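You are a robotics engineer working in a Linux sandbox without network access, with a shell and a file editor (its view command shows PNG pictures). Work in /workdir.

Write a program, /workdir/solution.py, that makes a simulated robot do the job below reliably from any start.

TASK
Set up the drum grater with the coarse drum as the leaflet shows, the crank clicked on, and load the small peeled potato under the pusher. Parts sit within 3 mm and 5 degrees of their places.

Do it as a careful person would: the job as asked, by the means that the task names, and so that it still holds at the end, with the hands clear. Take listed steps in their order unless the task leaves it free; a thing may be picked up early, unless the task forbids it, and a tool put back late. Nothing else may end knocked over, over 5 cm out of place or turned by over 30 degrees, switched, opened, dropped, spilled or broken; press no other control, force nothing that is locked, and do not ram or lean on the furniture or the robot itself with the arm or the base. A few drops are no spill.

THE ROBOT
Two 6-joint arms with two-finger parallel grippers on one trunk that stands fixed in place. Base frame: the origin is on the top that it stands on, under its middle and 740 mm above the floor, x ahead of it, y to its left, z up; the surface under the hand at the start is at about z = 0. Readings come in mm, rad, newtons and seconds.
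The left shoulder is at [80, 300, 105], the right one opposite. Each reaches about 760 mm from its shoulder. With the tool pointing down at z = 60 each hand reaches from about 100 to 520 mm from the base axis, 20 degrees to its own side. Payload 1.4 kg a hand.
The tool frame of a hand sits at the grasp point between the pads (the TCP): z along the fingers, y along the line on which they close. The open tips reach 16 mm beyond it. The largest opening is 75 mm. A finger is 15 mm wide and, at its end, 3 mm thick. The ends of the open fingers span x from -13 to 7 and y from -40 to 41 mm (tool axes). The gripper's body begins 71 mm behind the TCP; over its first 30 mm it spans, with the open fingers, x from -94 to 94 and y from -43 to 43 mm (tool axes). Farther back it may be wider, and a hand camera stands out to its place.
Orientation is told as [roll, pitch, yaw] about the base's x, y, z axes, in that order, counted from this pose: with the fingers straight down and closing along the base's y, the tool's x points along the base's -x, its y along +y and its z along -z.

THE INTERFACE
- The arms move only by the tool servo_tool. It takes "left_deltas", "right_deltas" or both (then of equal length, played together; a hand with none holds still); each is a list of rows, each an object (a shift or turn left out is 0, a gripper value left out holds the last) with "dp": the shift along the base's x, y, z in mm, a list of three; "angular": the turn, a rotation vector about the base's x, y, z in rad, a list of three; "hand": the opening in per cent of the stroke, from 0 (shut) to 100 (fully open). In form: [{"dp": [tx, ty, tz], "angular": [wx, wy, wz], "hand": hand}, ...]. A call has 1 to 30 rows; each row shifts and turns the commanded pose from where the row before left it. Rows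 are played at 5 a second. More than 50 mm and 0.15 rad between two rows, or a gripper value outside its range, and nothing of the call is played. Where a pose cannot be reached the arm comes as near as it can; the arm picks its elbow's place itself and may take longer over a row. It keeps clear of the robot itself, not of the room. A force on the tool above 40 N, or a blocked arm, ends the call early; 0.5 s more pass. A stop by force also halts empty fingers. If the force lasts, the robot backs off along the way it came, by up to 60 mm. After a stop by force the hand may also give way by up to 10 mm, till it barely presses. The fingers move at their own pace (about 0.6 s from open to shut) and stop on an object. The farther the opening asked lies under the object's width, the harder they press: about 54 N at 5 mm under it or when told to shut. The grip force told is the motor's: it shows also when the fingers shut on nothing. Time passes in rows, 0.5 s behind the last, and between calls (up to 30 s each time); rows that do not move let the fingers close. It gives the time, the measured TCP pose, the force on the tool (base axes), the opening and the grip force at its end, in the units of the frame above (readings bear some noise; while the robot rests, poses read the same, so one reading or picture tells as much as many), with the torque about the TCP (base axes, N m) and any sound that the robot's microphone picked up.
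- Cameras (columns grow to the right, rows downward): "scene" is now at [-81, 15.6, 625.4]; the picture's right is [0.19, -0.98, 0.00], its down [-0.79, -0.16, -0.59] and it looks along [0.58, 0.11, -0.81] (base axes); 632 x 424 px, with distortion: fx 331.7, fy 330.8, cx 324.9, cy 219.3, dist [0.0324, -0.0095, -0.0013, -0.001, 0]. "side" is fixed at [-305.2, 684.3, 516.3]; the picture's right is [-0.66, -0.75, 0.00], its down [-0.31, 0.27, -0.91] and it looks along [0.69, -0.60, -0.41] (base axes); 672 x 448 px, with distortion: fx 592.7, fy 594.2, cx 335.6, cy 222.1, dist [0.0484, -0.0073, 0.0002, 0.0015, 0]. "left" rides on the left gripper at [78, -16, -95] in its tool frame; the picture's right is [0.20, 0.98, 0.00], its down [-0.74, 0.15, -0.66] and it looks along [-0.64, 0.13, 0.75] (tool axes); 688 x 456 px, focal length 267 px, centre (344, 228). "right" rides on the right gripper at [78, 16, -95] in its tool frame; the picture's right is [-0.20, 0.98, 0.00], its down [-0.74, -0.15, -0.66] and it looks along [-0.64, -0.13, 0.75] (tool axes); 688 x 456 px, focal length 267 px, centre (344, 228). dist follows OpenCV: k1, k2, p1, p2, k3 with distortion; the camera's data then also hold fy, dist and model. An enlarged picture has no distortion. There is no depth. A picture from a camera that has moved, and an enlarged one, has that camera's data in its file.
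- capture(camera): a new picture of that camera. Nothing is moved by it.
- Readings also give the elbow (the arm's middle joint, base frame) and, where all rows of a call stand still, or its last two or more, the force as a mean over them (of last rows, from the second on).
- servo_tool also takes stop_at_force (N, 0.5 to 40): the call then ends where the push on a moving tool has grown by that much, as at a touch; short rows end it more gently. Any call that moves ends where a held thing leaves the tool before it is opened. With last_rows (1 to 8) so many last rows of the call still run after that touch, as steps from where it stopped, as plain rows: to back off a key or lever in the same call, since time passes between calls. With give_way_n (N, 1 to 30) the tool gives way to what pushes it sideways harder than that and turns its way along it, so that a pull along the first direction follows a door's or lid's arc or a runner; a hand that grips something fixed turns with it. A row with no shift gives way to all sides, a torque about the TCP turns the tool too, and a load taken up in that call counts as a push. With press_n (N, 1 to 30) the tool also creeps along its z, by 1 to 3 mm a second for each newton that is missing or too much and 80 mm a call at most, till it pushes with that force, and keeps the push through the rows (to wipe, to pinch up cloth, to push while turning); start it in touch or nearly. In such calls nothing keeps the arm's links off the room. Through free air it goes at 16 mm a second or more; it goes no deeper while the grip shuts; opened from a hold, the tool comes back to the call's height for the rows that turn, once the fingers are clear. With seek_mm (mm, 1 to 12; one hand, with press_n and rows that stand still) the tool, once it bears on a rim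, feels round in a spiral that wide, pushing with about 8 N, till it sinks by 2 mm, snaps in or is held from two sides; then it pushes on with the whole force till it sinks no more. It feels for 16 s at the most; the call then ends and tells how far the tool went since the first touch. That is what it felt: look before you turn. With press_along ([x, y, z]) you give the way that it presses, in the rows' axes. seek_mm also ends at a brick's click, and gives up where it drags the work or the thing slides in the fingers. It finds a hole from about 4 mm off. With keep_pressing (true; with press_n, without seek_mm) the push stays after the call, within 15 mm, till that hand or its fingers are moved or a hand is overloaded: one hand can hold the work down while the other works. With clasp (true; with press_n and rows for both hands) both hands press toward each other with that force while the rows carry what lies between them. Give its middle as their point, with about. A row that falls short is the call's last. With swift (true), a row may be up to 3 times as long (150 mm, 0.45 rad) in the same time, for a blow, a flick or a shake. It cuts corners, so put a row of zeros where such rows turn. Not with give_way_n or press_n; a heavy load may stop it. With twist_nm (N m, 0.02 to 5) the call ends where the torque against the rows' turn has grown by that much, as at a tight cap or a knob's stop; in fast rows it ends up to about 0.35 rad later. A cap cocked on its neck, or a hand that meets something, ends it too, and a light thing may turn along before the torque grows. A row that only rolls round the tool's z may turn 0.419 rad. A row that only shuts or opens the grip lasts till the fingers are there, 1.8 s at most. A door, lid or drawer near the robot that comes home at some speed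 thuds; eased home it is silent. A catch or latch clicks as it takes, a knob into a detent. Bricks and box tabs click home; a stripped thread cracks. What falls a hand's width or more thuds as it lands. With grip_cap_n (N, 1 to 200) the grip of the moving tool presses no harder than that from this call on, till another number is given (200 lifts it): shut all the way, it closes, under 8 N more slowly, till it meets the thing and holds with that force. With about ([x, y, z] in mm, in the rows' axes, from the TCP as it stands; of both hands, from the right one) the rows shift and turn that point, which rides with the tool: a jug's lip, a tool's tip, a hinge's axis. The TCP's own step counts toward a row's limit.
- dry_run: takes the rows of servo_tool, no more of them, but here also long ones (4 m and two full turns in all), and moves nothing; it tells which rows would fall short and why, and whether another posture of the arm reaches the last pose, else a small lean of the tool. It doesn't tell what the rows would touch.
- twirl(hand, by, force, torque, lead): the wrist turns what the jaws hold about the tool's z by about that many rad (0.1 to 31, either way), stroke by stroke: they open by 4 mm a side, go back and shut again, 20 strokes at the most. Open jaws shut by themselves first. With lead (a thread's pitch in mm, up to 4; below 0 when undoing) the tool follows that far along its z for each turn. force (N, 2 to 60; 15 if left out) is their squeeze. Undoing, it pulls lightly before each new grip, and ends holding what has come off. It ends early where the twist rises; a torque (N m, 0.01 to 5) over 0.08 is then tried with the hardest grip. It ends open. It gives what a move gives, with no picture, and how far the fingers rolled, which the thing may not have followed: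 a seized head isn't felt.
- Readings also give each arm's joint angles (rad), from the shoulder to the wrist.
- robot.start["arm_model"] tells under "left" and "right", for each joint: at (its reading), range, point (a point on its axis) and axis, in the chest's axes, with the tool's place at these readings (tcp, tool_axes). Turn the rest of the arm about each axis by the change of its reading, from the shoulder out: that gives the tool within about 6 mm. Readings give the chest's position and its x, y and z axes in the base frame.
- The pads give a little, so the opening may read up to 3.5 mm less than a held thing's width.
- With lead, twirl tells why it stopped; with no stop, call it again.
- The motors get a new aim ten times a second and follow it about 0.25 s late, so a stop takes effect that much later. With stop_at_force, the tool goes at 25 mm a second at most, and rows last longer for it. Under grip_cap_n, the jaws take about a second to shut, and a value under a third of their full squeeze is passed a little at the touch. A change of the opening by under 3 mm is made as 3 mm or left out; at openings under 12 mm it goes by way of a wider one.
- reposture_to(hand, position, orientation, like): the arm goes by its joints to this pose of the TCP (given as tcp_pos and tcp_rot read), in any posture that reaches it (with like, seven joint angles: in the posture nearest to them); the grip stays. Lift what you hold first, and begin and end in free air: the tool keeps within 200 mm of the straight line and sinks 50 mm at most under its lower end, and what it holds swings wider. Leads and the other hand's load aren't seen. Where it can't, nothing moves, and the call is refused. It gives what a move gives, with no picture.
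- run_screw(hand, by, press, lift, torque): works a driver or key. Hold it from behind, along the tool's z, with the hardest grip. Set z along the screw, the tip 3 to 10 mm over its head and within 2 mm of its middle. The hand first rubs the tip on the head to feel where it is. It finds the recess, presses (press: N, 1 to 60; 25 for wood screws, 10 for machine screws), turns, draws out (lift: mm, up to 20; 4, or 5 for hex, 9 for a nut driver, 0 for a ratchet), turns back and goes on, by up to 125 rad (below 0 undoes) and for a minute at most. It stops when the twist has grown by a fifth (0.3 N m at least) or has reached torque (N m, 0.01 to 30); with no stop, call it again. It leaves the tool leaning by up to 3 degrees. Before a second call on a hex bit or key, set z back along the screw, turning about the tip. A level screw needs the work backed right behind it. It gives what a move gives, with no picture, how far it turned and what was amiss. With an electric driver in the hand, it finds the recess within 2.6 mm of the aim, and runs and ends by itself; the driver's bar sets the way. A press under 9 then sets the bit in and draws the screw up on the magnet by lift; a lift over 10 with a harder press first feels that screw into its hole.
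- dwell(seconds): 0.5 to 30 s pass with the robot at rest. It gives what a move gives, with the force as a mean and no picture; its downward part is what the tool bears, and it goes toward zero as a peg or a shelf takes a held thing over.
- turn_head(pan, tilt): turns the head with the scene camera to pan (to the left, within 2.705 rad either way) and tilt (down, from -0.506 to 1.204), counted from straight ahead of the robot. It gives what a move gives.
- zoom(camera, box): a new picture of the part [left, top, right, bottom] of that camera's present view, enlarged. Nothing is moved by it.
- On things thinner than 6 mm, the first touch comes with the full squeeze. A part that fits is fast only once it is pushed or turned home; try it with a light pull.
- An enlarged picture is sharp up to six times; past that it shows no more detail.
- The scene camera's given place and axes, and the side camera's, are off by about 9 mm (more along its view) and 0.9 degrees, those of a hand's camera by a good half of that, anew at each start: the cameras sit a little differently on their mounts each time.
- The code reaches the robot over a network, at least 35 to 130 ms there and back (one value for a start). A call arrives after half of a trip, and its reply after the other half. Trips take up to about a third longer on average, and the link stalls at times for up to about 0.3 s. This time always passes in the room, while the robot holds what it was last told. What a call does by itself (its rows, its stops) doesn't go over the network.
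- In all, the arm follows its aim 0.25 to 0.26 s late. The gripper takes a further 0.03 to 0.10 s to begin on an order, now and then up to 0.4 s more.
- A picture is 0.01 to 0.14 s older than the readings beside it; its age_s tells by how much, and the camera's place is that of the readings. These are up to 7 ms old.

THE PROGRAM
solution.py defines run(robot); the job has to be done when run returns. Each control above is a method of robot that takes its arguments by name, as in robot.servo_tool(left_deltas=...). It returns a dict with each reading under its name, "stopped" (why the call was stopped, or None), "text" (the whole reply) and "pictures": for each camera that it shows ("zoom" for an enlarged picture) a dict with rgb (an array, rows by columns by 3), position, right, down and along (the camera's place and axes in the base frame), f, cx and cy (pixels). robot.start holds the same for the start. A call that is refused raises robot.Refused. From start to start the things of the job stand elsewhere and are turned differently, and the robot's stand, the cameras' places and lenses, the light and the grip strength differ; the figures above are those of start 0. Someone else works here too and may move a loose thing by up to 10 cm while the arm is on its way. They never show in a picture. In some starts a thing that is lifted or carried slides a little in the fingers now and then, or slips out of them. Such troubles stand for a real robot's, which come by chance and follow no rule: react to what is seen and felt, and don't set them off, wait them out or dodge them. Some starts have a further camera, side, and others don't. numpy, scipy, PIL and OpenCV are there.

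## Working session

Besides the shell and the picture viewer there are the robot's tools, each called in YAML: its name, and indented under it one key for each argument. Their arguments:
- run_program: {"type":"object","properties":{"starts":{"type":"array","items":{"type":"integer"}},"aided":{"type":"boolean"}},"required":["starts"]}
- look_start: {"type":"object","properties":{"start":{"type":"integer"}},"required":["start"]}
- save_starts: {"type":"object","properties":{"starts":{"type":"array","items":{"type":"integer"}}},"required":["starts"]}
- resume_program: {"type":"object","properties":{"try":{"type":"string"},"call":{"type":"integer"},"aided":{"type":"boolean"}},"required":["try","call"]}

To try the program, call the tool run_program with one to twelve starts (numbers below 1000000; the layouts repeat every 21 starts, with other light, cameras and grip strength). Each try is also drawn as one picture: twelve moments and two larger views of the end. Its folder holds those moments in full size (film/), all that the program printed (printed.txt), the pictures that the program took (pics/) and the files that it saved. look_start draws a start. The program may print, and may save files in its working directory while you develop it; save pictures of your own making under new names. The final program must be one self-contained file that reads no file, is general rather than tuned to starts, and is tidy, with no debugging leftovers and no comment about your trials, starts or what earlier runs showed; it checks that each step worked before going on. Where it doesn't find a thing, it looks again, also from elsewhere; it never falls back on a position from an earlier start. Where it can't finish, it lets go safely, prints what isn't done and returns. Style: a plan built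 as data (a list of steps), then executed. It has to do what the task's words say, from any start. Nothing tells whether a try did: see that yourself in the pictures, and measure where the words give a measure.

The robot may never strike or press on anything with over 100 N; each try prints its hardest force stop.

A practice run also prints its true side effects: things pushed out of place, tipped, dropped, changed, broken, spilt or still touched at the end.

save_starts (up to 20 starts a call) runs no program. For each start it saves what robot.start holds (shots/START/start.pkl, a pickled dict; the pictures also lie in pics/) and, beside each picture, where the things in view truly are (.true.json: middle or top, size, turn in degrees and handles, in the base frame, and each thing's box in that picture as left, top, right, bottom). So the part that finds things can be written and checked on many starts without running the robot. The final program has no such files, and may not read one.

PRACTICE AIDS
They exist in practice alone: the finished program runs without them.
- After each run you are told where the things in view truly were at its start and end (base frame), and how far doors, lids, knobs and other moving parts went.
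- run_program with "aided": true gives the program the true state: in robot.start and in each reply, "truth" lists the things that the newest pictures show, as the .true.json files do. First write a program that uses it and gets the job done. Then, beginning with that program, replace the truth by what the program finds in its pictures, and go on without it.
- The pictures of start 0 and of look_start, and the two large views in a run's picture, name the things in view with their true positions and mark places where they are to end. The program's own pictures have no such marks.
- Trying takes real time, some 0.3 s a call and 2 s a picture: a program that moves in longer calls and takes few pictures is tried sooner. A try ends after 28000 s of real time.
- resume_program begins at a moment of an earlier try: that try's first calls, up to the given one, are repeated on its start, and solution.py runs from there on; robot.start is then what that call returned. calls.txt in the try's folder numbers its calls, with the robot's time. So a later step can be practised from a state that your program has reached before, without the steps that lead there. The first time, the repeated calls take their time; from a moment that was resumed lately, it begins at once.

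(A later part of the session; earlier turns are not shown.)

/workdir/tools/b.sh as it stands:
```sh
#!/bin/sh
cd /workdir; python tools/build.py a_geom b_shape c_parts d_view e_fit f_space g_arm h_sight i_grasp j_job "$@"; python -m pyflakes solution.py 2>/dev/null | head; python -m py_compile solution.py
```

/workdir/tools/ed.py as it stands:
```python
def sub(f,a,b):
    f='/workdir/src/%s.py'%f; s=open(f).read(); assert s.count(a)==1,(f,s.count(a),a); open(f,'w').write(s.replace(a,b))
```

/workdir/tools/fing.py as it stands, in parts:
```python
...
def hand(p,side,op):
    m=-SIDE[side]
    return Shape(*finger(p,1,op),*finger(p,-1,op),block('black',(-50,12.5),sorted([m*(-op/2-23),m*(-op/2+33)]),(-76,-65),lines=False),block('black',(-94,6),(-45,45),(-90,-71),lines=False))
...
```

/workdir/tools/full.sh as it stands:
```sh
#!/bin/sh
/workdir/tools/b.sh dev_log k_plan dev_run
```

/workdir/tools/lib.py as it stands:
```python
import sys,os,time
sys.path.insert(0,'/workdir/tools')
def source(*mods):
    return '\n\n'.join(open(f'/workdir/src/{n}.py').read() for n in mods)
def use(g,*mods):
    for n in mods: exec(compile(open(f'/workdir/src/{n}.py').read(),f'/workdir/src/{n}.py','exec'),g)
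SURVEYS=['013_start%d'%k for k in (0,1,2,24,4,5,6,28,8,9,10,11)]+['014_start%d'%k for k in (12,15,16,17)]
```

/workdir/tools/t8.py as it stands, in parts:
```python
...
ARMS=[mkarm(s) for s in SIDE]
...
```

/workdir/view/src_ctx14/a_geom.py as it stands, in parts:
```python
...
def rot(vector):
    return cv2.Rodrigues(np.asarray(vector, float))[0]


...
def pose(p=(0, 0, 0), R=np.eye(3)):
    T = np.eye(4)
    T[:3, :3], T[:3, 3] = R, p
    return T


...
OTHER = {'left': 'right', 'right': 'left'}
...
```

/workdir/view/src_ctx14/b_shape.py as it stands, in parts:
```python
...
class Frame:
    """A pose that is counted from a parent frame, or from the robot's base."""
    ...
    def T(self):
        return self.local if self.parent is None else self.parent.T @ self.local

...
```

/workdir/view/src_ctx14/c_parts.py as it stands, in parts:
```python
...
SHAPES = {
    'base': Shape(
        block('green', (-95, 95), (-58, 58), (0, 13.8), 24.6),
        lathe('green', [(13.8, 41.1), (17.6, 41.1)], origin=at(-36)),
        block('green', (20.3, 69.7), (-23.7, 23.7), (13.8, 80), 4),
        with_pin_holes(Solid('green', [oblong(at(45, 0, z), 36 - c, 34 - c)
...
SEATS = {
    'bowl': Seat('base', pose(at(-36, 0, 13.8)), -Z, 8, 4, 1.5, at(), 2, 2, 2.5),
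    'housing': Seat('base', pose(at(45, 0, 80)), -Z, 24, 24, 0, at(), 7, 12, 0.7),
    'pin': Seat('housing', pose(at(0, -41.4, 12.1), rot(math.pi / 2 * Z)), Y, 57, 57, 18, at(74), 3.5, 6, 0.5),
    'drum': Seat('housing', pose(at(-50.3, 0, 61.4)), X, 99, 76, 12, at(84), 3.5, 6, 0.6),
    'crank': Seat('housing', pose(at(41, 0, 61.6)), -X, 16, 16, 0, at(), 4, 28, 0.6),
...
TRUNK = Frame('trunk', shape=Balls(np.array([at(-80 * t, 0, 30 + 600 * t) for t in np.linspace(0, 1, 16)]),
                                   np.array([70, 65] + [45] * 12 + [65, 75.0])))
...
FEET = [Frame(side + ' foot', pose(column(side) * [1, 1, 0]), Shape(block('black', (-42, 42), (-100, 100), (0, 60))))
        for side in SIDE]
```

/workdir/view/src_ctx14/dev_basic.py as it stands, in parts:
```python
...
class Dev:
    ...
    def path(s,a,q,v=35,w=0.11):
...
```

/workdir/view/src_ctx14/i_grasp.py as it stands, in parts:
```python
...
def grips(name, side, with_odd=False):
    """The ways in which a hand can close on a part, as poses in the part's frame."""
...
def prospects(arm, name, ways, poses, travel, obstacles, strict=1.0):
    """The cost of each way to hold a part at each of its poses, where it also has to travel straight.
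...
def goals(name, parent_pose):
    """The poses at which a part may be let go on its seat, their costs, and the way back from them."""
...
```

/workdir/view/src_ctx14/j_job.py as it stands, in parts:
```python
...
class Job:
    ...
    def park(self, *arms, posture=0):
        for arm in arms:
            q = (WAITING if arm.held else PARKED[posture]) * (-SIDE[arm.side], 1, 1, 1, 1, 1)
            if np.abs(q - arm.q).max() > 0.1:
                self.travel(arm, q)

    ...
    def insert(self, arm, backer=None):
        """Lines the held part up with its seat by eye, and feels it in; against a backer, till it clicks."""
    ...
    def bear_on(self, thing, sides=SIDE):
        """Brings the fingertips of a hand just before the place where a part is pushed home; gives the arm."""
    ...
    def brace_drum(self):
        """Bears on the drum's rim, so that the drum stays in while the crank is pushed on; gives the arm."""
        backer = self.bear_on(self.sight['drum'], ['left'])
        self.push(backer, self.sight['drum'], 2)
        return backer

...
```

```bash
cd /workdir; cat tools/t8.py tools/t41.py tools/t47.py; cat src/f_space.py
```

```text
from lib import *
import pickle
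use(globals(),'a_geom','b_shape','c_parts','d_view','e_fit','f_space','g_arm','h_sight','i_grasp')
def world(n):
    th=[Frame(k,T,SHAPES[k]) for k,T in pickle.load(open('/workdir/view/things_%s.pkl'%n,'rb'))]
    fixed=[TRUNK]+FEET
    return th,fixed
def describe(side,H):
    q,room=inverse(side,H)
    return 'p%s z%s x%s room %.2f'%(np.round(H[:3,3]),np.round(H[:3,2],1),np.round(H[:3,0],1),room)
def mkarm(s):
    T=forward(s,np.array([-1.65,-0.1,1.55,1.3,0,0])*(-SIDE[s],1,1,1,1,1))
    return Arm(s,{s+'_tcp_pos':T[:3,3],s+'_tcp_rot':Rotation.from_matrix(T[:3,:3]@TOOL_DOWN).as_euler('xyz'),s+'_opening':40,s+'_ft_force':(0,0,0)})
ARMS=[mkarm(s) for s in SIDE]
def cradles(th):
    return [Frame('cradle',pose(t.T[:3,3]*(1,1,0),rot(yaw_of(t.T)*Z)),CRADLES[t.name]) for t in th if t.name in CRADLES]
if __name__=='__main__':
  for n,bx in itertools.product(sys.argv[1].split(','),map(float,sys.argv[2:])):
    th,fixed=world(n); get=lambda k:[t for t in th if t.name==k][0]
    fixed+=cradles(th)
    y=np.mean([t.T[1,3] for t in th if t.name=='board'])
    get('base').local=pose((bx,y,0),rot(-Z*math.pi/2)); short=[]
    for name,seat in SEATS.items():
        if not any(t.name==name for t in th): continue
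        thing=get(name); P=get(seat.on).T; t0=time.time(); line=''
        if name not in os.environ.get('P',name): thing.local=P@seat.local; continue
        spot=at(*thing.centre[:2],np.round(apply(thing.T,thing.shape.corners)[:,2].min(),-1))
        for leg in range(3):
            obs={s:[t for t in th if t is not thing]+fixed for s in ARMS}
            for strict in (1,0.6,0.2):
                it=Itinerary(thing,P,obs,lambda:[spot,at(120,150),at(120,-150)],strict)
                cost,arm,g,start=it.first_grip()
                if np.isfinite(cost): break
            else: short.append(name+' NONE'); break
            short.append(('%s '%name[:3] if leg==0 else '>')+arm.side[0]+'%.1f'%LOG[-1][1]+('!' if strict<1 else ''))
            line+=' %s %s w%d %s cost %s'%(arm.side,np.round(g.point),g.width,describe(arm.side,start@g.local),np.round(LOG[-1],1))
            c,kind,*d=it.next_leg(arm,g)
            if kind=='pass':
                H=forward(arm.side,d[0]); T=H@inv(g.local)
                line+='\n        offer '+describe(arm.side,H); arm=it.other[arm]; g=d[1]
                line+='\n        take %s '%np.round(g.point)+describe(arm.side,T@g.local); short.append('pass%.1f'%c)
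                c,kind,*d=it.next_leg(arm,g)
            if kind=='seat':
                ends,extra,back=goals(name,P); cc=prospects(arm,name,[g],ends,back,obs[arm])[:,0]+extra
                line+='\n        -> '+describe(arm.side,ends[cc.argmin()]@g.local)+' extra %.1f'%extra[cc.argmin()]; short[-1]+='/%.1f'%c; break
            thing.local=d[0]; line+='\n        rest at %s'%np.round(thing.centre)
        thing.local=P@seat.local
        if os.environ.get('V'): print('  ',name,line,'%.1fs'%(time.time()-t0))
    print(n,bx,round(y),' '.join(short),flush=True)
  import resource; print('peak MB',resource.getrusage(0).ru_maxrss//1024,'cpu',round(time.process_time()))
# why no grip: python t41.py RUN state part
from t38 import *
run,n,name=sys.argv[1],int(sys.argv[2]),sys.argv[3]
th,fixed,st=load(run,n); get=lambda k:[t for t in th if t.name==k][0]
t=get(name); print(np.round(t.T,2),np.round(t.centre))
for o in th: print(o.name,np.round(o.T[:3,3]),round(yaw_of(o.T)/DEG),end='; ')
print()
for arm in ARMS:
    obs=[o for o in th if o is not t]+fixed
    ways=grips(name,arm.side,True); P=variants(name,t.T)
    H=P[:,None]@np.array([w.local for w in ways])
    stops=np.array([H,H@np.array([pose(-w.back*Z) for w in ways]),shifted(H,LIFT*Z)])
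    q,room=inverse(arm.side,stops); ok=room.min(0)>0.02
    print(arm.side,len(ways),'reach',ok.sum())
    rows=[]
    for i,k in zip(*np.nonzero(ok)):
        w=ways[k]; f,r=hand_skin(arm.side,w.opening); sh=finger_skin(int(w.width))+Z; f=f+Z
        def worst(S,pts):
            v=[(clearance(apply(S,pts),[],0),'table')]+[(clearance(apply(S,pts)+0*Z,[o],0),o.name) for o in obs]
            return min(v,key=lambda a:a[0])
        c=[worst(stops[0,i,k],r),worst(stops[0,i,k],f),worst(stops[0,i,k],sh),worst(stops[1,i,k],r),worst(stops[1,i,k],f),worst(stops[2,i,k],r)]
        rows.append((min(a for a,_ in c),'pt%s w%d z%s y%s x%s room %.2f '%(np.round(w.point),w.width,np.round(H[i,k,:3,2],1),np.round(H[i,k,:3,1],1),np.round(H[i,k,:3,0],1),room[:,i,k].min())+' '.join('%.0f%s'%(a,b[:4]) for a,b in c)))
    for r in sorted(rows,reverse=True)[:14]: print('  ',r[1])
# re-finding after a pick, with and without the change mask: python t47.py RUN_startN ...
from ss import *
import re
def cases(run):
    last=None; pick={}; out=[]; seen=set()
    L=open('/workdir/runs/%s/log.txt'%run).read().split('\n')
    for i,l in enumerate(L):
        m=re.search(r'\] survey (\d+) missing \[(.*?)\](.*)',l)
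        if m:
            last=int(m[1])
            for name,(b,cnt) in list(pick.items()):
                if re.search(r' %s<'%name[:3],m[3]): del pick[name]; continue
                if cnt<int(os.environ.get('MAXC',2)) and name in pend:
                    tr=next((x for x in L[i+1:i+40] if 'TRUTH '+name in x),''); t=re.search(r'TRUTH \w+ (\[.*?\])',tr)
                    if cnt==0 or name in m[2] or os.environ.get('ALL'): out.append((name,b,last,t and eval(t[1])))
                    pick[name]=(b,cnt+1)
        m=re.search(r'\] pick \w+ (\w+)',l)
        if m: pick[m[1]]=(last,0); pend=set()
        m=re.search(r'DROPPED (\w+)',l)
        if m: pend.add(m[1])
        if 'left the tool' in l or '] put_down' in l: pend|=set(list(pick)[-1:])
    return out
if __name__=='__main__':
  ims=[];lab=[]
  for run in sys.argv[1:]:
    run,*rest=run.split(':')
    for name,b,n,true in [(rest[0],int(rest[1]),int(k),None) for k in rest[2:]] if rest else cases(run):
        S0,v0=setup(run,b); S0.view=v0
        if not S0.get(name): continue
        S0.note_pick(S0[name]); ref=S0.before; del S0,v0
        S,view=setup(run,n); old=S.get(name)
        if old and old.parent: continue
        if old: S.forget(old)
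        S.before=ref; t0=time.time(); th=Frame(name,shape=SHAPES[name]); ok=S.search(th,view); ch=S.changes(name,view)
        if ok: S.ground(th)
        if ok and os.environ.get('GRIP'):
            obs=[o for o in S.things if o is not th]+[TRUNK,*FEET]
            print('   grips',[[int(np.isfinite(prospects(a,name,grips(name,a.side,odd),variants(name,th.T),LIFT*Z,obs,st)).sum()) for odd,st in((False,1),(False,.2),(True,.3),(True,GRAZING))] for a in ARMS],np.round(th.T[2,:3],2))
        share=ok and sample(ch,Trace(view,th,S.scenery()).pixels).mean()
        print(run,name,b,n,'true',true,'was',old and np.round(old.centre),'now',ok and np.round(th.centre),ok and round(th.support,2),'share %.2f mask %.3f %.0fs'%(share,ch.mean(),time.time()-t0),
              '' if ok and old and np.linalg.norm(old.centre-th.centre)<4 or not ok and not old else 'DIFF',flush=True)
# ----------------------------------------------------------------------------
# Keeping clear of things, and finding ways between them
# ----------------------------------------------------------------------------

JOINT_REACH = np.array([450, 480, 400, 260, 200, 130.0])
EASY_RANGE = Q_LOW + (0.1, 0.6, 0.7, 0.1, 0.3, 0.1), Q_HIGH - (0.1, 0.3, 0.3, 0.1, 0.3, 0.1)
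FAR = 45.0      # clearances are told up to this
BERTH = 18.0    # the robot refuses to bring its links nearer to each other than about this
ROOM_MIDDLE, ROOM_HALF = np.array([200, 0]), np.array([520, 700])    # the arms stay over the table


def clearance(points, obstacles, shy, radii=0.0):
    """The least clearance of each set of points from the table and the obstacles; the robot counts shy larger."""
    flat = points.reshape(-1, 3)
    reach = FAR + np.max(radii)
    height = np.minimum(np.minimum(flat[:, 2], reach), (ROOM_HALF - np.abs(flat[:, :2] - ROOM_MIDDLE)).min(1))
    for thing in obstacles:
        extra = shy * (isinstance(thing.shape, Balls) or thing in FEET)
        height = np.minimum(height, thing.shape.height_over(apply(inv(thing.T), flat), reach + extra) - extra)
    return (height.reshape(points.shape[:-1]) - radii).min(-1)


def own_clearance(points, links):
    """The least clearance of each set of a hand's points from the arm's own shoulder and upper arm."""
    squares = (points ** 2).sum(-1)[:, None] - 2 * links[:, :5] @ points.transpose(0, 2, 1)
    return (np.sqrt(np.maximum(squares.min(2) + (links[:, :5] ** 2).sum(-1), 0)) - LINK_RADII[:5] - 2).min(1)


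class Space:
    """The postures of one arm, with its present opening and load, among obstacles."""

    random = np.random.default_rng(1)

    def __init__(self, arm, obstacles):
        self.side, self.obstacles, self.shy = arm.side, obstacles, arm.shy
        load = [apply(arm.held.local, arm.held.shape.skin(14))] if arm.held else []
        self.points = np.concatenate([*hand_skin(arm.side, round(arm.opening)), *load])

    def clearance(self, q):
        points, links = apply(forward(self.side, q), self.points), link_centres(self.side, q)
        others = [o for o in self.obstacles if o.name != self.side + ' foot']
        return np.minimum.reduce([clearance(points, self.obstacles, self.shy),
                                  np.linalg.norm((links[:, 10] - column(self.side))[:, :2], axis=1) - NEAREST,
                                  own_clearance(points, links) - self.shy,
                                  clearance(links[:, 1:], others, self.shy + BERTH, LINK_RADII[1:]) + 5])

    def route(self, start, goal, margins=(38, 26, 16)):
        """Postures to pass through from start to goal, or None."""
        ends = np.array([start, goal])
        room = self.clearance(ends) - 2

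        def length(a, b):
            return np.linalg.norm((b - a) * JOINT_REACH, axis=-1)

        def is_free(a, b):
            q = np.linspace(a, b, int(length(a, b) / 16) + 2)
            needed = np.minimum(margin, (room + 0.2 * length(ends, q[:, None])).min(1))
            return all((self.clearance(q[k::4]) >= needed[k::4]).all() for k in range(min(4, len(q))))

        def grow(tree, target, most):
            k = int(np.argmin(length(np.array([q for q, _ in tree]), target)))
            for share in (1, 0.5, 0.2):
                t = min(1, share * most / (length(tree[k][0], target) + 1e-9))
                q = tree[k][0] + t * (target - tree[k][0])
                if is_free(tree[k][0], q):
                    tree.append((q, k))
                    return q
            return None

        def branch(tree):
            k, out = len(tree) - 1, []
            while k is not None:
                out.append(tree[k][0])
                k = tree[k][1]
            return out

        for margin in margins:
            if is_free(start, goal):
                return [goal]
            trees = [(start, None)], [(goal, None)]
            for n in range(160):
                target = start + self.random.uniform(-0.2, 1.2, 6) * (goal - start)
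                target += self.random.normal((0, -0.25, -0.15, -0.1, 0, 0), (0.25, 0.35, 0.35, 0.4, 0.35, 0.4))
                new = grow(trees[n % 2], np.clip(target, *EASY_RANGE), 260)
                met = None if new is None else grow(trees[1 - n % 2], new, 3000)
                if met is not None and np.allclose(met, new):
                    path = branch(trees[0])[::-1] + branch(trees[1])[1:]
                    return self.shorten(path, is_free)[1:]
        return None

    def shorten(self, path, is_free):
        for attempt in range(14):
            k = 0
            while k + 2 < len(path) and attempt % 6 == 0:
                if is_free(path[k], path[k + 2]):
                    del path[k + 1]
                else:
                    k += 1
            if len(path) > 2:
                k = self.random.integers(1, len(path) - 1)
                q = path[k] + self.random.uniform(0, 0.7, 6) * ((path[k - 1] + path[k + 1]) / 2 - path[k])
                if is_free(path[k - 1], q) and is_free(q, path[k + 1]):
                    path[k] = q
        return path
```

```bash
cd /workdir; cat src/g_arm.py; sed -n 60,251p src/c_parts.py
```

```text
# ----------------------------------------------------------------------------
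# Moving the arms
# ----------------------------------------------------------------------------

LOG = []  # DEV
STROKE = 75.0
STIFFNESS = np.array([80, 80, 80, 10, 10, 10]) * 1e3      # N mm per rad
DEAD_BAND = np.array([5.5, 15.5, 15, 16, 14, 10]) * 1e-3  # rad: how far a joint stops short of its aim
SCATTER = np.array([1.9, 2.8, 3.7, 3.4, 2.9, 2.4]) * 1e-3  # rad: how much that varies from move to move
BACKLASH = np.array([2.7, 0, 0, 0, 0, 0]) * 1e-3          # rad, to either side, where gravity does not take it up
PASSING_ERROR = 0.38 * DEG                                # of a joint's reading: the part that changes with the posture
NO_WRENCH = np.zeros(6)
BACKING = 3.0                                             # N: how much harder than the push a backer pushes at least


class Trouble(Exception):
    """Something went wrong that another go may mend."""


def succeeds(action, *arguments):
    """Runs an action; a trouble in it is told, and ends only that action."""
    try:
        action(*arguments)
    except Exception as trouble:
        print('Trouble: %s.' % trouble)
        return False
    return True


def wrench_at(hand, point, force, torque=(0, 0, 0)):
    """A force at a point and a torque, as a wrench about the tool."""
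    return np.concatenate([force, np.cross(point - hand[:3, 3], force) + torque])


def error_modes(side, q):
    """How the joints lie off their readings by each of an arm's errors.

    These are the joints' lasting errors, a shift and a lean of the whole arm, and the joints' passing errors.
    """
    J, whole = jacobian(side, q), np.eye(6)
    whole[:3, 3:] = np.cross(np.eye(3), forward(side, q)[:3, 3] - at(300, 0, 100)).T
    weighted = J.T * [1, 1, 1, 1e4, 1e4, 1e4]
    return np.hstack([np.eye(6), np.linalg.solve(weighted @ J + 100 * np.eye(6), weighted @ whole), np.eye(6)])


def first_spread(side, q):
    """The covariance of these errors at the start, where they turn the tool more than they shift it."""
    J, lasting = jacobian(side, q), np.zeros((18, 9))
    lasting[:9, :6] = np.vstack([np.eye(6), -J[:3]]) * [0.3, 0.3, 0.3, 2, 1, 2]
    lasting[:6, 6:] = np.linalg.inv(J)[:, 3:] * 1.1
    joints = np.array([0.3, 0.6, 0.3, 0.3, 0.3, 0.3]) * DEG
    own = np.concatenate([joints, [1.2] * 3, [0.5 * DEG] * 3, [PASSING_ERROR] * 6])
    return lasting @ lasting.T * DEG ** 2 + np.diag(own ** 2)


class Arm:
    """One arm: where it truly is, and the aims that bring its soft, sticky joints elsewhere."""

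    def __init__(self, side, reply):
        self.side, self.held = side, None
        self.hand, self.links = Frame(side + ' hand'), Frame(side + ' arm')
        self.camera = Frame(side, camera_mount(side), parent=self.hand)
        self.aim = self.read = inverse(side, read_pose(reply, side))[0]
        self.heading, self.lash, self.shy, self.tried = np.zeros(6), np.zeros(6), 0.0, []
        self.lag = np.column_stack([np.zeros(6), DEAD_BAND])
        self.lag_spread = np.tile(np.diag([0.004, 0.002]) ** 2, (6, 1, 1))
        self.errors, self.spread = np.zeros(18), first_spread(side, self.read)
        self.update(reply)

    @property
    def offset(self):
        return self.modes @ self.errors

    @property
    def q(self):
        return self.read + self.offset + self.lash

    def update(self, reply):
        read = inverse(self.side, read_pose(reply, self.side))[0]
        self.moved = read - self.read
        self.lash = np.clip(self.lash - self.moved, -BACKLASH, BACKLASH)
        self.lag_spread[:, 0, 0] += 0.003 ** 2 * np.linalg.norm(self.moved)
        keep = np.concatenate([np.ones(12), np.full(6, math.exp(-np.linalg.norm(self.moved) / 0.7))])
        self.errors = keep * self.errors
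        self.spread = np.outer(keep, keep) * self.spread + np.diag((1 - keep ** 2) * PASSING_ERROR ** 2)
        self.read, self.opening = read, float(np.clip(reply[self.side + '_opening'], 0, STROKE))
        self.force, self.modes = np.array(reply[self.side + '_ft_force']), error_modes(self.side, read)
        self.place()

    def place(self):
        self.root = np.linalg.cholesky(self.modes @ self.spread @ self.modes.T + np.eye(6) * (0.04 * DEG) ** 2)
        self.hand.local, self.hand.shape = forward(self.side, self.q), hand_shape(self.side, round(self.opening))
        self.hand.slack = jacobian(self.side, self.q) @ self.root
        self.links.shape = Balls(link_centres(self.side, self.q), LINK_RADII)

    def ghost(self, q, opening=None):
        """The hand and the links as they would stand in another posture."""
        return [Frame('hand', forward(self.side, q), hand_shape(self.side, round(opening or self.opening))),
                Frame('arm', shape=Balls(link_centres(self.side, q), LINK_RADII))]

    def learn(self, S, u, covariance):
        """Takes in what a picture has told about the hand's pose, in units of a slack S no less than its own."""
        root = np.linalg.solve(jacobian(self.side, self.q), S)
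        self.spread[12:, 12:] += root @ root.T - self.root @ self.root.T
        gain = self.spread @ self.modes.T @ np.linalg.inv(root).T
        self.errors = self.errors + gain @ u
        self.spread = self.spread - gain @ (np.eye(6) - covariance) @ gain.T
        self.place()

    def solve(self, T):
        q, room = inverse(self.side, T)
        if np.min(room) < 0:
            raise Trouble('the %s hand cannot reach there' % self.side)
        return q

    def load(self):
        """The wrench that bears what the hand holds."""
        if self.held is None:
            return NO_WRENCH
        return wrench_at(self.hand.T, self.held.centre, WEIGHTS[self.held.name] * Z)

    def rows(self, postures, wrench):
        """Rows that lead through the postures, aiming past the joints' friction."""
        wrench = wrench + self.load()
        last, aim, rows = self.q, forward(self.side, self.aim), []
        moving = np.ptp([last, *postures], axis=0) > 0.0012
        self.heading, self.run = np.zeros(6), np.zeros(6)
        for q in postures:
            change, last = q - last, q
            heading = moving * np.where(np.abs(change) > 2e-4, np.sign(change), self.heading)
            self.run = np.where(heading == self.heading, self.run, 0) + np.abs(change)
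            self.heading, self.bend = heading, jacobian(self.side, q).T @ wrench / STIFFNESS
            past = self.lag[:, 0] + np.where(heading, (self.lag[:, 1] + BACKLASH) * heading, -self.lash)
            offset = error_modes(self.side, q - self.offset - self.lash) @ self.errors
            self.aim = np.clip(q - offset + past + self.bend, Q_LOW, Q_HIGH)
            step = step_to(aim, forward(self.side, self.aim))
            count = int(max(np.linalg.norm(step[:3]) / 49, np.linalg.norm(step[3:]) / 0.147)) + 1
            rows += [{'dp': (step[:3] / count).tolist(), 'angular': (step[3:] / count).tolist()}] * count
            aim = forward(self.side, self.aim)
        return rows

    def adapt(self):
        """Learns each joint's sag and dead band from where a move through free air has left it."""
        for j, heading in enumerate(self.heading):
            h, spread = np.array([1, heading]), self.lag_spread[j]
            surprise = self.aim[j] - self.bend[j] - self.read[j] - h @ self.lag[j]
            if surprise * heading > 0 or self.run[j] > 0.002 < self.moved[j] * heading or self.run[j] > 0.02:
                gain = spread @ h / (h @ spread @ h + SCATTER[j] ** 2)
                self.lag[j] += gain * surprise
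                self.lag_spread[j] = spread - np.outer(gain, h @ spread) + np.eye(2) * 0.0003 ** 2

    def lose_aim(self):
        """After a stop, the aim lies about where the arm is."""
        self.aim, self.lag[:, 0] = self.read, 0
        self.lag_spread[:, 0, 0] += 0.01 ** 2

    def mended(self, T, point, weights):
        """A posture nearer to a pose by as few joints as will do, since each joint that moves adds scatter."""
        here = self.hand.T @ pose(point)
        J = jacobian(self.side, self.q)
        J[:3] += np.cross(J[3:].T, here[:3, 3] - self.hand.T[:3, 3]).T
        J, miss, choices = weights @ J, weights @ step_to(here, T @ pose(point)), []
        for used in itertools.product((0, 1), repeat=6):
            change = np.linalg.lstsq(J * used, miss, rcond=None)[0]
            scatter = 0.5 * ((J * used * SCATTER) ** 2).sum()
            choices.append((((J @ change - miss) ** 2).sum() + scatter + 300 * change @ change, used, change))
        return self.q + min(choices, key=lambda choice: choice[:2])[2]

    def along_joints(self, goal, pace=1.0):
        """Postures on the straight way in joint space, slow at both ends."""
        poses = forward(self.side, np.linspace(self.q, goal, 9))
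        mm, rad = 8 * np.max([gap(A, B) for A, B in zip(poses, poses[1:])], 0)
        count = int(1.5 * max(mm / 40, rad / 0.12) / pace) + 2
        t = np.arange(1, count + 1) / count
        return self.q + (3 * t ** 2 - 2 * t ** 3)[:, None] * (goal - self.q)

    def along_line(self, T, stride=8.0, partly=False):
        """Postures on the straight way to a pose of the hand; if partly, only as far as the arm reaches."""
        step = step_to(self.hand.T, T)
        count = int(max(np.linalg.norm(step[:3]) / stride, np.linalg.norm(step[3:]) * 180 / stride)) + 1
        poses = np.array([nudged(self.hand.T, step * k / count) for k in range(1, count + 1)])
        if partly:
            q, room = inverse(self.side, poses)
            return [self.q, *q[np.cumprod(room > -0.01) > 0]]
        return self.solve(poses)


class Body:
    """Both arms, and the calls that move them."""

    def __init__(self, robot):
        self.robot, self.clicks = robot, 0
        self.arms = {side: Arm(side, robot.start) for side in SIDE}

    def note(self, reply):
        for arm in self.arms.values():
            arm.update(reply)
        self.clicks += bool(re.search(r'heard.*(snap|click)', reply['text']))
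        return reply

    def play(self, paths, wrenches=None):
        """Plays postures for one arm or both; with wrenches the arms are taken to be in touch."""
        rows = {arm: arm.rows(path, (wrenches or {}).get(arm, NO_WRENCH)) for arm, path in paths.items()}
        count = max(map(len, rows.values()))
        for first in range(0, count, 30):
            reply = self.note(self.robot.servo_tool(**{
                arm.side + '_deltas': (own + [{}] * (count - len(own)))[first:first + 30]
                for arm, own in rows.items()}))
            cut = re.search(r'.*(stopped|out of reach|short by).*', reply['text'])
            if cut or reply['stopped']:
                for arm in rows:
                    arm.lose_aim()
                    arm.shy += 12 * ("robot's body" in reply['text'])
                raise Trouble('a move ended early: %s' % (reply['stopped'] or cut.group(0)))
        for arm in paths if wrenches is None else ():
            arm.adapt()

    def line(self, arm, T, stride=8.0, partly=False):
        self.play({arm: arm.along_line(T, stride, partly)})

    def settle(self, arm, T, point=(0, 0, 0), way=(0, 0, 0)):
        """Goes to a pose, and mends it till a point of the hand's frame lies right, above all across a way.

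        Gives how far off the hand stays.
        """
        weights = np.diag([1, 1, 1, 45, 45, 45.0])
        weights[:3, :3] -= 0.65 * np.outer(way, way)
        if gap(arm.hand.T, T)[0] > 5:
            self.line(arm, T, 5)
        offs = []
        for count in range(7):
            q = arm.mended(T, point, weights)
            offs.append(np.linalg.norm(weights @ step_to(arm.hand.T @ pose(point), T @ pose(point))))
            LOG.append('(%.1f' % offs[-1] + (' F%.0f)' % np.linalg.norm(arm.force) if offs[-1] > 2 else ')'))  # DEV
            is_stuck = count >= 2 and np.ptp(offs[-3:]) < 0.8
            is_blocked = min(offs[-3:]) > 2 and (is_stuck or np.linalg.norm(arm.force) > 6)
            if count == 6 or offs[-1] < 0.55 or is_blocked or np.abs(q - arm.q).max() < 0.0012:
                break
            self.play({arm: [q]})
        return offs[-1]

    def advance(self, arm, goal, way, lead, limit, blend, backer=None):
        """Feels its way along a line toward a pose, pushing harder while it sticks; gives how far short it ends.

        lead is the point of the hand's frame that pushes, limit(distance) the hardest push at a
        distance from the goal, and blend(distance) how much of its drift off the line is mended.
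        A backer is an arm that bears on the work from the other side and pushes back.
        """
        force, stuck, rubbing, backing, stand, clicks = 0.0, 0, 0.0, BACKING, backer and backer.q, self.clicks
        while stuck < 2 and self.clicks == clicks:
            tip = apply(arm.hand.T, lead)
            left = way @ (apply(goal, lead) - tip)
            if left < 0.4:
                break
            stride = min(left + 0.5, 3.0 if force or left < 10 or blend(left) == 1 else 6)
            drift = step_to(arm.hand.T @ pose(lead), shifted(goal, -left * way) @ pose(lead))
            T = shifted(nudged(arm.hand.T @ pose(lead), blend(left) * drift), stride * way) @ pose(-lead)
            paths, wrenches = {arm: arm.along_line(T, 3)}, {arm: wrench_at(T, apply(T, lead), force * way)}
            if backer:
                paths[backer] = [stand]
                wrenches[backer] = wrench_at(backer.hand.T, apply(T, lead), -(force + backing) * way)
            self.play(paths, wrenches)
            moved, felt = way @ (apply(arm.hand.T, lead) - tip), -arm.force @ way
            LOG.append('%.1f~%.1f/%.0f/%.0f' % (left, np.linalg.norm(drift[:3]), force, felt) + ('/%.0f' % (backer.force @ way) if backer else ''))  # DEV
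            if backer and force:
                backing = np.clip(backing + 0.5 * (felt + 2 - backer.force @ way), BACKING, 3 * BACKING)
            is_enough = max(force, felt - rubbing) >= limit(left)
            stuck = stuck + 1 if moved < 0.25 * stride and is_enough else 0
            if moved > 0.7 * stride and not force:
                rubbing = np.clip(felt, 0, 2)
            if moved < 0.4 * stride and not is_enough:
                force += max(1.0, 0.3 * force)
            elif moved > 1.1 * stride:
                force = max(0.0, 0.6 * force - 0.5)
            force = min(force, limit(left))
        return way @ (apply(goal, lead) - apply(arm.hand.T, lead))

    def drag(self, arm, poses, wrench, free, most):
        """Leads a thing that drags through poses, pulling along the free axes as much as it lags."""
        wrench = wrench.copy()
        for T in poses:
            self.play({arm: arm.along_line(T, 6)}, {arm: wrench})
            J = jacobian(arm.side, arm.q)
            give = (J / STIFFNESS @ J.T)[np.ix_(free, free)]
            lag = step_to(arm.hand.T, T)[free]
            wrench[free] = np.clip(wrench[free] + 0.5 * np.linalg.solve(give, lag), -most, most)
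            LOG.append(str(np.round(lag * [1, 1, 57][:len(lag)])) + str(np.round(wrench[free])))  # DEV

    def relax(self, *arms):
        """Takes the tension out of arms that are in touch."""
        for _ in range(1 + any(np.linalg.norm(arm.force) > 7 for arm in arms)):
            self.play({arm: [arm.q, arm.q] for arm in arms}, {})

    def fingers(self, arms, opening, force=200):
        rows = [{'hand': float(np.clip(100 * opening / STROKE, 0, 100))}, {}, {}]
        self.note(self.robot.servo_tool(**{arm.side + '_deltas': rows for arm in arms}, grip_cap_n=force))
        hopper()),
    'pin': Shape(
        lathe('red', [(0, 9), (17.4, 9)], X, corners=24),
        lathe('steel', [(17.4, 3.55), (72.3, 3.55), (74, 2)], X, corners=24)),
    'drum': drum_shape('red'),
    'fine drum': drum_shape('yellow'),
    'crank': Shape(
        lathe('green', [(0, 11), (23.8, 11)], X, corners=24).mark(circle(at(), 7.85, X, 24), -X),
        block('green', (18.1, 23.4), (-7.2, 7.2), (-57.3, -5)),
        lathe('red', [(24, 7.4), (26.2, 9.8), (28.4, 10.9), (53, 10.9), (54.6, 10.4),
                      (55.6, 9.5), (56, 8.4)], X, at(z=-52), 24)),
    'pusher': Shape(
        block('green', (-24.6, 24.6), (-22.7, 22.7), (0, 47), 3),
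        block('green', (-29, 29), (-27, 27), (47, 50.4), 5),
        lathe('green', [(50.4, 8.8), (60.6, 8.8)], corners=24),
        lathe('green', [(60.6, 8.8), (64.5, 14.8), (74, 14.8)], corners=24)),
    'bowl': Bowl('steel', [(0, 36), (10, 41.9), (21, 46.2), (47, 49.8)]),
    'potato': Shape(lathe('potato', [(-21.6 * math.cos(a), 21.6 * math.sin(a)) for a in np.linspace(0.2, 2.94, 11)],
                          X, corners=20)),
    'board': Shape(block('wood', (-125, 125), (-115, 115), (0, 10), 10)),
    'leaflet': leaflet_shape(),
    'plate': plate_shape(),
}

# The wooden cradles on which parts are laid out, in the level frame under the part's near end.
CRADLES = {'pin': Shape(block('wood', (21, 61), (-15, 15), (10, 26))),
           'drum': Shape(block('wood', (24, 72), (-31, 31), (10, 27)))}

# What a thing rests on: its own directions that can point up, the usual ones first.
RESTS = {
    'board': [[Z]], 'leaflet': [[Z]], 'base': [[Z]],
    'housing': [[Z], [X, Y, -Y], [-X, -Z]],
    'drum': [[Z], [X]], 'fine drum': [[Z]],
    'pusher': [[Z], [X, Y, -Z]],
    'bowl': [[Z]],
    'crank': [[Y, -Y], [at(0.93, 0, 0.36), at(-0.86, 0, -0.51)]],
    'pin': [[at(0.34, 0, 0.94), at(-0.1, 0, 1)], [X]],
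    'potato': [[Z]],
}
KNOB = at(44, 0, -52)
ROUGHNESS = {'potato': 1.0, 'leaflet': 0.7}    # mm, where a shape is known less well than usual
ROUND = {'bowl': Z, 'drum': X, 'fine drum': X, 'pin': X, 'potato': X}

# What a hand bears of each, in newtons.
WEIGHTS = {'base': 0.0, 'bowl': 0.6, 'housing': 1.5, 'pin': 0.2, 'drum': 0.9, 'crank': 0.3, 'potato': 0.45,
           'pusher': 0.6}


# Where a part ends on another and the way it goes there; how far from home it is clear of the other,
# first touches it, and is let go; its point that touches first; the hardest push at the entry and after it (N);
# and its play across the way.
Seat = collections.namedtuple('Seat', 'on local way clear touch short lead nudge push play')
SEATS = {
    'bowl': Seat('base', pose(at(-36, 0, 13.8)), -Z, 8, 4, 1.5, at(), 2, 2, 2.5),
    'housing': Seat('base', pose(at(45, 0, 80)), -Z, 24, 24, 0, at(), 7, 12, 0.7),
    'pin': Seat('housing', pose(at(0, -41.4, 12.1), rot(math.pi / 2 * Z)), Y, 57, 57, 18, at(74), 3.5, 6, 0.5),
    'drum': Seat('housing', pose(at(-50.3, 0, 61.4)), X, 99, 76, 12, at(84), 3.5, 6, 0.6),
    'crank': Seat('housing', pose(at(41, 0, 61.6)), -X, 16, 16, 0, at(), 4, 28, 0.6),
    'potato': Seat('housing', pose(at(0, 0, 109)), -Z, 70, 58, 64, at(), 2, 2, 3),
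    'pusher': Seat('housing', pose(at(0, 0, 129.5)), -Z, 27, 27, 5, at(), 3, 3, 1),
}


def spins(axis, step, span=360):
    return np.array([turn(a * DEG * axis) for a in range(0, span, step)])


# Turns that leave a part as it is; the potato is kept as level as it lay, so that the pusher comes down fully.
TURNS = {'bowl': spins(Z, 15), 'pin': spins(X, 10), 'drum': spins(X, 10), 'pusher': spins(Z, 180),
         'potato': spins(Z, 15)}


def variants(name, T):
    return T @ TURNS.get(name, np.eye(4)[None])


@functools.lru_cache(maxsize=None)
def leanings(name):
    """More directions of a part that can point up, where it leans on something else."""
    known, found = [unit(up) for ups in RESTS[name] for up in ups], []
    directions = unit(np.random.default_rng(1).normal(size=(600, 3)))
    while name in ('bowl', 'pin', 'drum', 'crank', 'pusher'):
        alike = np.concatenate([variants(name, np.eye(4))[:, :3, :3] @ up for up in known + found])
        nearest = (directions @ alike.T).max(1)
        if nearest.min() > math.cos(22 * DEG):
            break
        found.append(directions[nearest.argmin()])
    return found


def on_seat(thing):
    return thing.name in SEATS and thing.parent is not None and thing.parent.name == SEATS[thing.name].on


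def miss(thing):
    """How far a part is from its seat along its way and across it; for the crank, its hub and its knob tell."""
    seat = SEATS[thing.name]
    points = [at(), KNOB] if thing.name == 'crank' else [thing.shape.centre] * 2
    first, second = apply(seat.local, points) - apply(thing.local, points)
    return first @ seat.way, np.linalg.norm(np.cross(second, seat.way))


def in_line(thing):
    """The pose nearest to a part's own that lies squarely on the way to its seat."""
    seat = SEATS[thing.name]
    R = seat.local[:3, :3].T @ thing.local[:3, :3]
    axis = X if thing.name == 'crank' else ROUND.get(thing.name)
    if axis is None:
        home = min(variants(thing.name, seat.local), key=lambda T: gap(T, thing.local)[1])
    else:
        home = seat.local @ pose(R=rot(np.cross(R @ axis, axis)) @ R)
        home[:3, :3] = Rotation.from_matrix(home[:3, :3]).as_matrix()
    return shifted(home, -miss(thing)[0] * seat.way)


def resting(shape, up, spot, yaw):
    """The pose of a shape that stands with this direction up and its middle over a spot."""
    R = rot(yaw * Z) @ frame((0, 0, 0), up, Y if abs(up[1]) < 0.5 else X)[:3, :3].T
    return pose(spot - R @ shape.centre * [1, 1, 0] - (shape.corners @ R[2]).min() * Z, R)


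# Sections through a finger: z, back and front along x, inner and outer face beyond the gap.
FINGER = ((-61, -62, 7.3, 4, 25), (-50, -63, 7.3, 3.2, 22.5), (-29.5, -43.3, 7.2, 1.9, 14.2),
          (-13.5, -28.7, 7.1, 0.9, 7.5), (-3.5, -19.8, 7.1, 0.3, 5.6), (8.5, -8.6, 7, 0, 3.6),
          (13.7, -3.5, 6.9, 0, 2.6))


def span(a, b):
    return min(a, b), max(a, b)


def camera_mount(side):
    m = -SIDE[side]
    return frame((77.5, 16 * m, -95.5), (-0.643, -0.133 * m, 0.7543), (-0.7385, -0.1532 * m, -0.6566))


@functools.lru_cache(maxsize=400)
def finger_solids(opening):
    solids = []
    for sign in (1, -1):
        rings = []
        for z, back, front, inner, outer in FINGER:
            low, high = span(sign * (opening / 2 + inner), sign * (opening / 2 + outer))
            rings.append([(front, high, z), (back, high, z), (back, low, z), (front, low, z)])
        solids += [Solid('black', rings[k:k + 2], k > 1, slice(1, 2 if k == 5 else 0)) for k in range(6)]
    return solids


@functools.lru_cache(maxsize=400)
def hand_shape(side, opening):
    m, half = -SIDE[side], opening / 2
    boxes = [((-50, 12), span(m * (-half - 24), m * (33 - half)), (-76, -60)),
             ((-90, -35), span(m * (half + 24), m * (half - 33)), (-76, -58)),
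             ((-94, 6), (-45, 45), (-92, -71)),
             ((-94, -70), (-16, 16), (-122, -92)),
             ((79, 104), span(m * 2, m * 34), (-124, -96)),
             ((-15, 79), span(m * 2, m * 20), (-130, -112))]
    return Shape(*finger_solids(opening), *(block('black', *box, lines=False) for box in boxes),
                 lathe('black', [(-175, 31), (-92, 31)], origin=at(-TOOL_ASIDE), corners=8, lines=False))


@functools.lru_cache(maxsize=400)
def hand_skin(side, opening):
    """Points on the fingers, and on the rest of the hand."""
    solids = hand_shape(side, opening).solids
    return Shape(*solids[:12]).skin(13), Shape(*solids[12:]).skin(22)


@functools.lru_cache(maxsize=400)
def finger_skin(opening):
    """Close points on the front halves of the fingers."""
    solids = finger_solids(opening)
    return Shape(*solids[2:6], *solids[8:]).skin(5)


LINK_RADII = np.array([52, 40, 38, 42, 56, 46, 36, 36, 38, 48, 46, 42, 40.0])


def link_centres(side, q):
    (shoulder, elbow, wrist, end), axes, _ = chain(side, q)
    ahead = unit(wrist - elbow)
    bracket = elbow + 60 * (math.cos(FOREARM_BEND) * np.cross(ahead, axes[1]) - math.sin(FOREARM_BEND) * ahead)
    upper = [shoulder + t * (elbow - shoulder) for t in (0, 0.27, 0.5, 0.73, 1)]
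    fore = [bracket + t * (wrist - bracket) for t in (0.1, 0.35, 0.55, 0.77, 1)]
    return np.stack(upper + fore + [end, end + 50 * axes[4], end + 85 * axes[4]], -2)


TRUNK = Frame('trunk', shape=Balls(np.array([at(-80 * t, 0, 30 + 600 * t) for t in np.linspace(0, 1, 16)]),
                                   np.array([70, 65] + [45] * 12 + [65, 75.0])))
# The room round each arm's foot that the robot keeps its hands out of.
FEET = [Frame(side + ' foot', pose(column(side) * [1, 1, 0]), Shape(block('black', (-42, 42), (-100, 100), (0, 60))))
        for side in SIDE]
```

```bash
cd /workdir; export OMP_NUM_THREADS=1; tools/full.sh; cd tools; cat t38.py | head -20; cat > t56.py <<'EOF'
from t8 import *
for by in (-150,-100,0,30,60,120):
  for bx in (285,320):
    B=pose((bx,by,0),rot(-Z*math.pi/2)); H=B@SEATS['housing'].local
    obs=[Frame('base',B,SHAPES['base']),Frame('housing',H,SHAPES['housing']),Frame('bowl',B@SEATS['bowl'].local,SHAPES['bowl']),TRUNK,*FEET]
    ends,extra,back=goals('crank',H)
    print(bx,by,[(a.side,np.round((prospects(a,'crank',grips('crank',a.side),ends,back,obs,0.3)+extra[:,None]).min(),1)) for a in ARMS])
EOF
python t56.py; grep -h "bear_on drum" -B3 ../runs/0[234]*/log.txt | grep -c "pick left"
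```

```text
from t8 import *
def load(run,n):
    st=pickle.load(open('/workdir/runs/%s/state%03d.pkl'%(run,n),'rb'))
    th=[Frame(k,T,SHAPES[k]) for k,T,p in st['things']]
    return th,[TRUNK,*FEET]+[Frame('cradle',T,CRADLES[k]) for k,T in st['cradles'].items()],st
if __name__=='__main__':
  for run,n in (('035_start64',45),):
    th,fixed,st=load(run,n); get=lambda k:[t for t in th if t.name==k][0]
    for dx in (0,15,30,45,60):
        for k in ('base','housing','pin','bowl'): get(k).local=shifted(get(k).local,(15 if dx else 0)*X)
        pin=get('pin'); way=get('housing').T[:3,1]
        for arm in ARMS:
            arm.opening=0; arm.place()
            obs=[t for t in th if t is not pin]+fixed
            ways=pushes('pin',arm.side); P=variants('pin',pin.T)
            c=prospects(arm,'pin',ways,P,18*way,obs)
            if not np.isfinite(c.min()): print(dx,arm.side,'none'); continue
            i,k=np.unravel_index(c.argmin(),c.shape); H=P[i]@ways[k].local@pose(-40*Z); q=inverse(arm.side,H)[0]
            pts=apply(H,np.vstack(hand_skin(arm.side,0))); L=link_centres(arm.side,q)
            print(dx,arm.side,np.isfinite(c).sum(),'%.1f'%c.min(),describe(arm.side,H),np.round(q,2),'own %.0f'%own_clearance(pts[None],L[None])[0],'feet %.0f trunk %.0f'%(clearance(pts,FEET,0),clearance(pts,[TRUNK],0)),'links-trunk %.0f'%clearance(L[1:],[TRUNK],0,LINK_RADII[1:]),'col %.0f'%np.linalg.norm((L[10]-column(arm.side))[:2]))
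285 -150 [('left', np.float64(4.1)), ('right', np.float64(2.0))]
320 -150 [('left', np.float64(3.6)), ('right', np.float64(2.0))]
285 -100 [('left', np.float64(3.8)), ('right', np.float64(2.0))]
320 -100 [('left', np.float64(3.1)), ('right', np.float64(1.9))]
285 0 [('left', np.float64(2.7)), ('right', np.float64(2.0))]
320 0 [('left', np.float64(2.2)), ('right', np.float64(2.0))]
285 30 [('left', np.float64(2.2)), ('right', np.float64(2.0))]
320 30 [('left', np.float64(2.1)), ('right', np.float64(2.0))]
285 60 [('left', np.float64(2.1)), ('right', np.float64(2.0))]
320 60 [('left', np.float64(2.0)), ('right', np.float64(1.9))]
285 120 [('left', np.float64(2.0)), ('right', np.float64(1.9))]
320 120 [('left', np.float64(2.0)), ('right', np.float64(1.9))]
0
```

```bash
cd /workdir; python - <<'EOF'
import sys
sys.path.insert(0,'tools')
from ed import sub
sub('i_grasp','''HANDOVER, REGRASP = 3.0, 14.0 ''','''BRACING = 'left'                 # the hand that holds the drum in while the other pushes the crank on
HANDOVER, REGRASP = 3.0, 14.0 ''')
sub('i_grasp','''        (ends, extra, back), seat = self.goals, SEATS[self.name]
        cameras''','''        if self.name == 'crank' and arm.side == BRACING:
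            return np.full(len(ways), np.inf)
        (ends, extra, back), seat = self.goals, SEATS[self.name]
        cameras''')
sub('j_job',"backer = self.bear_on(self.sight['drum'], ['left'])","backer = self.bear_on(self.sight['drum'], [BRACING])")
sub('j_job',"arm = self.bear_on(crank, ['right'])","arm = self.bear_on(crank, [OTHER[BRACING]])")
sub('j_job','''        crank = arm.held
        self.insert(arm, self.brace_drum())
''','''        crank = arm.held
        if arm.hand.T[1, 3] > self.sight['base'].T[1, 3] - 120:
            self.park(arm)
        self.insert(arm, self.brace_drum())
''')
EOF
grep -h "crank" runs/03[358]*/log.txt | grep -E "survey 0?0?1 |pick" | cut -c1-60 | sort | uniq -c | sort -rn | head; grep -h "survey 1 " runs/0[34]*/log.txt | grep -o "bas\[[^]]*\]\|cra\[[^]]*\]" | paste - - | sort | uniq | head -50
```

```text
      1   [954 1269s 1851r] pick right crank grip([ 52.   0. -52.] w
      1   [794 1012s 1532r] pick right crank grip([ 44.   0. -52.] w
      1   [773 987s 1497r] pick right crank grip([ 44.   0. -52.] w2
      1   [770 1013s 1581r] pick right crank grip([ 44.   0. -52.] w
      1   [738 946s 1446r] pick right crank grip([ 44.   0. -52.] w2
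      1   [727 893s 1446r] pick right crank grip([ 44.   0. -52.] w2
      1   [719 950s 1439r] pick right crank grip([ 44.   0. -52.] w2
      1   [704 996s 1546r] pick right crank grip([ 44.   0. -52.] w2
      1   [701 904s 1440r] pick right crank grip([ 44.   0. -52.] w2
      1   [684 905s 1388r] pick right crank grip([ 44.   0. -52.] w2
bas[211,-136,52]	cra[244,-433,21]
bas[215,25,52]	cra[203,-291,24]
bas[215,25,52]	cra[204,-288,21]
bas[216,25,52]	cra[204,-288,21]
bas[236,-127,52]	cra[253,-422,21]
bas[241,-139,52]	cra[254,-442,21]
bas[242,-130,52]	cra[256,-435,21]
bas[244,33,52]	cra[314,-288,21]
bas[244,33,52]	cra[315,-288,21]
bas[250,-138,52]	cra[244,-441,21]
bas[255,-127,52]	cra[254,-438,21]
bas[256,-138,52]	cra[250,-441,21]
bas[268,-128,52]	cra[254,-438,21]
bas[278,-137,52]	cra[265,-452,21]
bas[280,-124,52]	cra[247,-453,21]
bas[289,38,52]	cra[314,-275,21]
bas[322,-148,52]	cra[265,-447,21]
bas[322,-148,52]	cra[266,-448,21]
bas[335,36,52]	cra[298,-275,21]
bas[335,37,52]	cra[298,-275,21]
bas[338,55,52]	cra[305,-281,21]
bas[338,55,52]	cra[305,-282,21]
bas[356,29,52]	cra[317,-289,21]
bas[357,35,52]	cra[303,-262,21]
bas[357,35,52]	cra[304,-262,21]
bas[357,35,52]	cra[304,-263,21]
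bas[367,24,52]	cra[299,-277,21]
bas[367,35,52]	cra[306,-276,21]
bas[368,36,52]	cra[307,-276,21]
bas[374,30,52]	cra[295,-289,21]
bas[375,30,52]	cra[296,-289,21]
```

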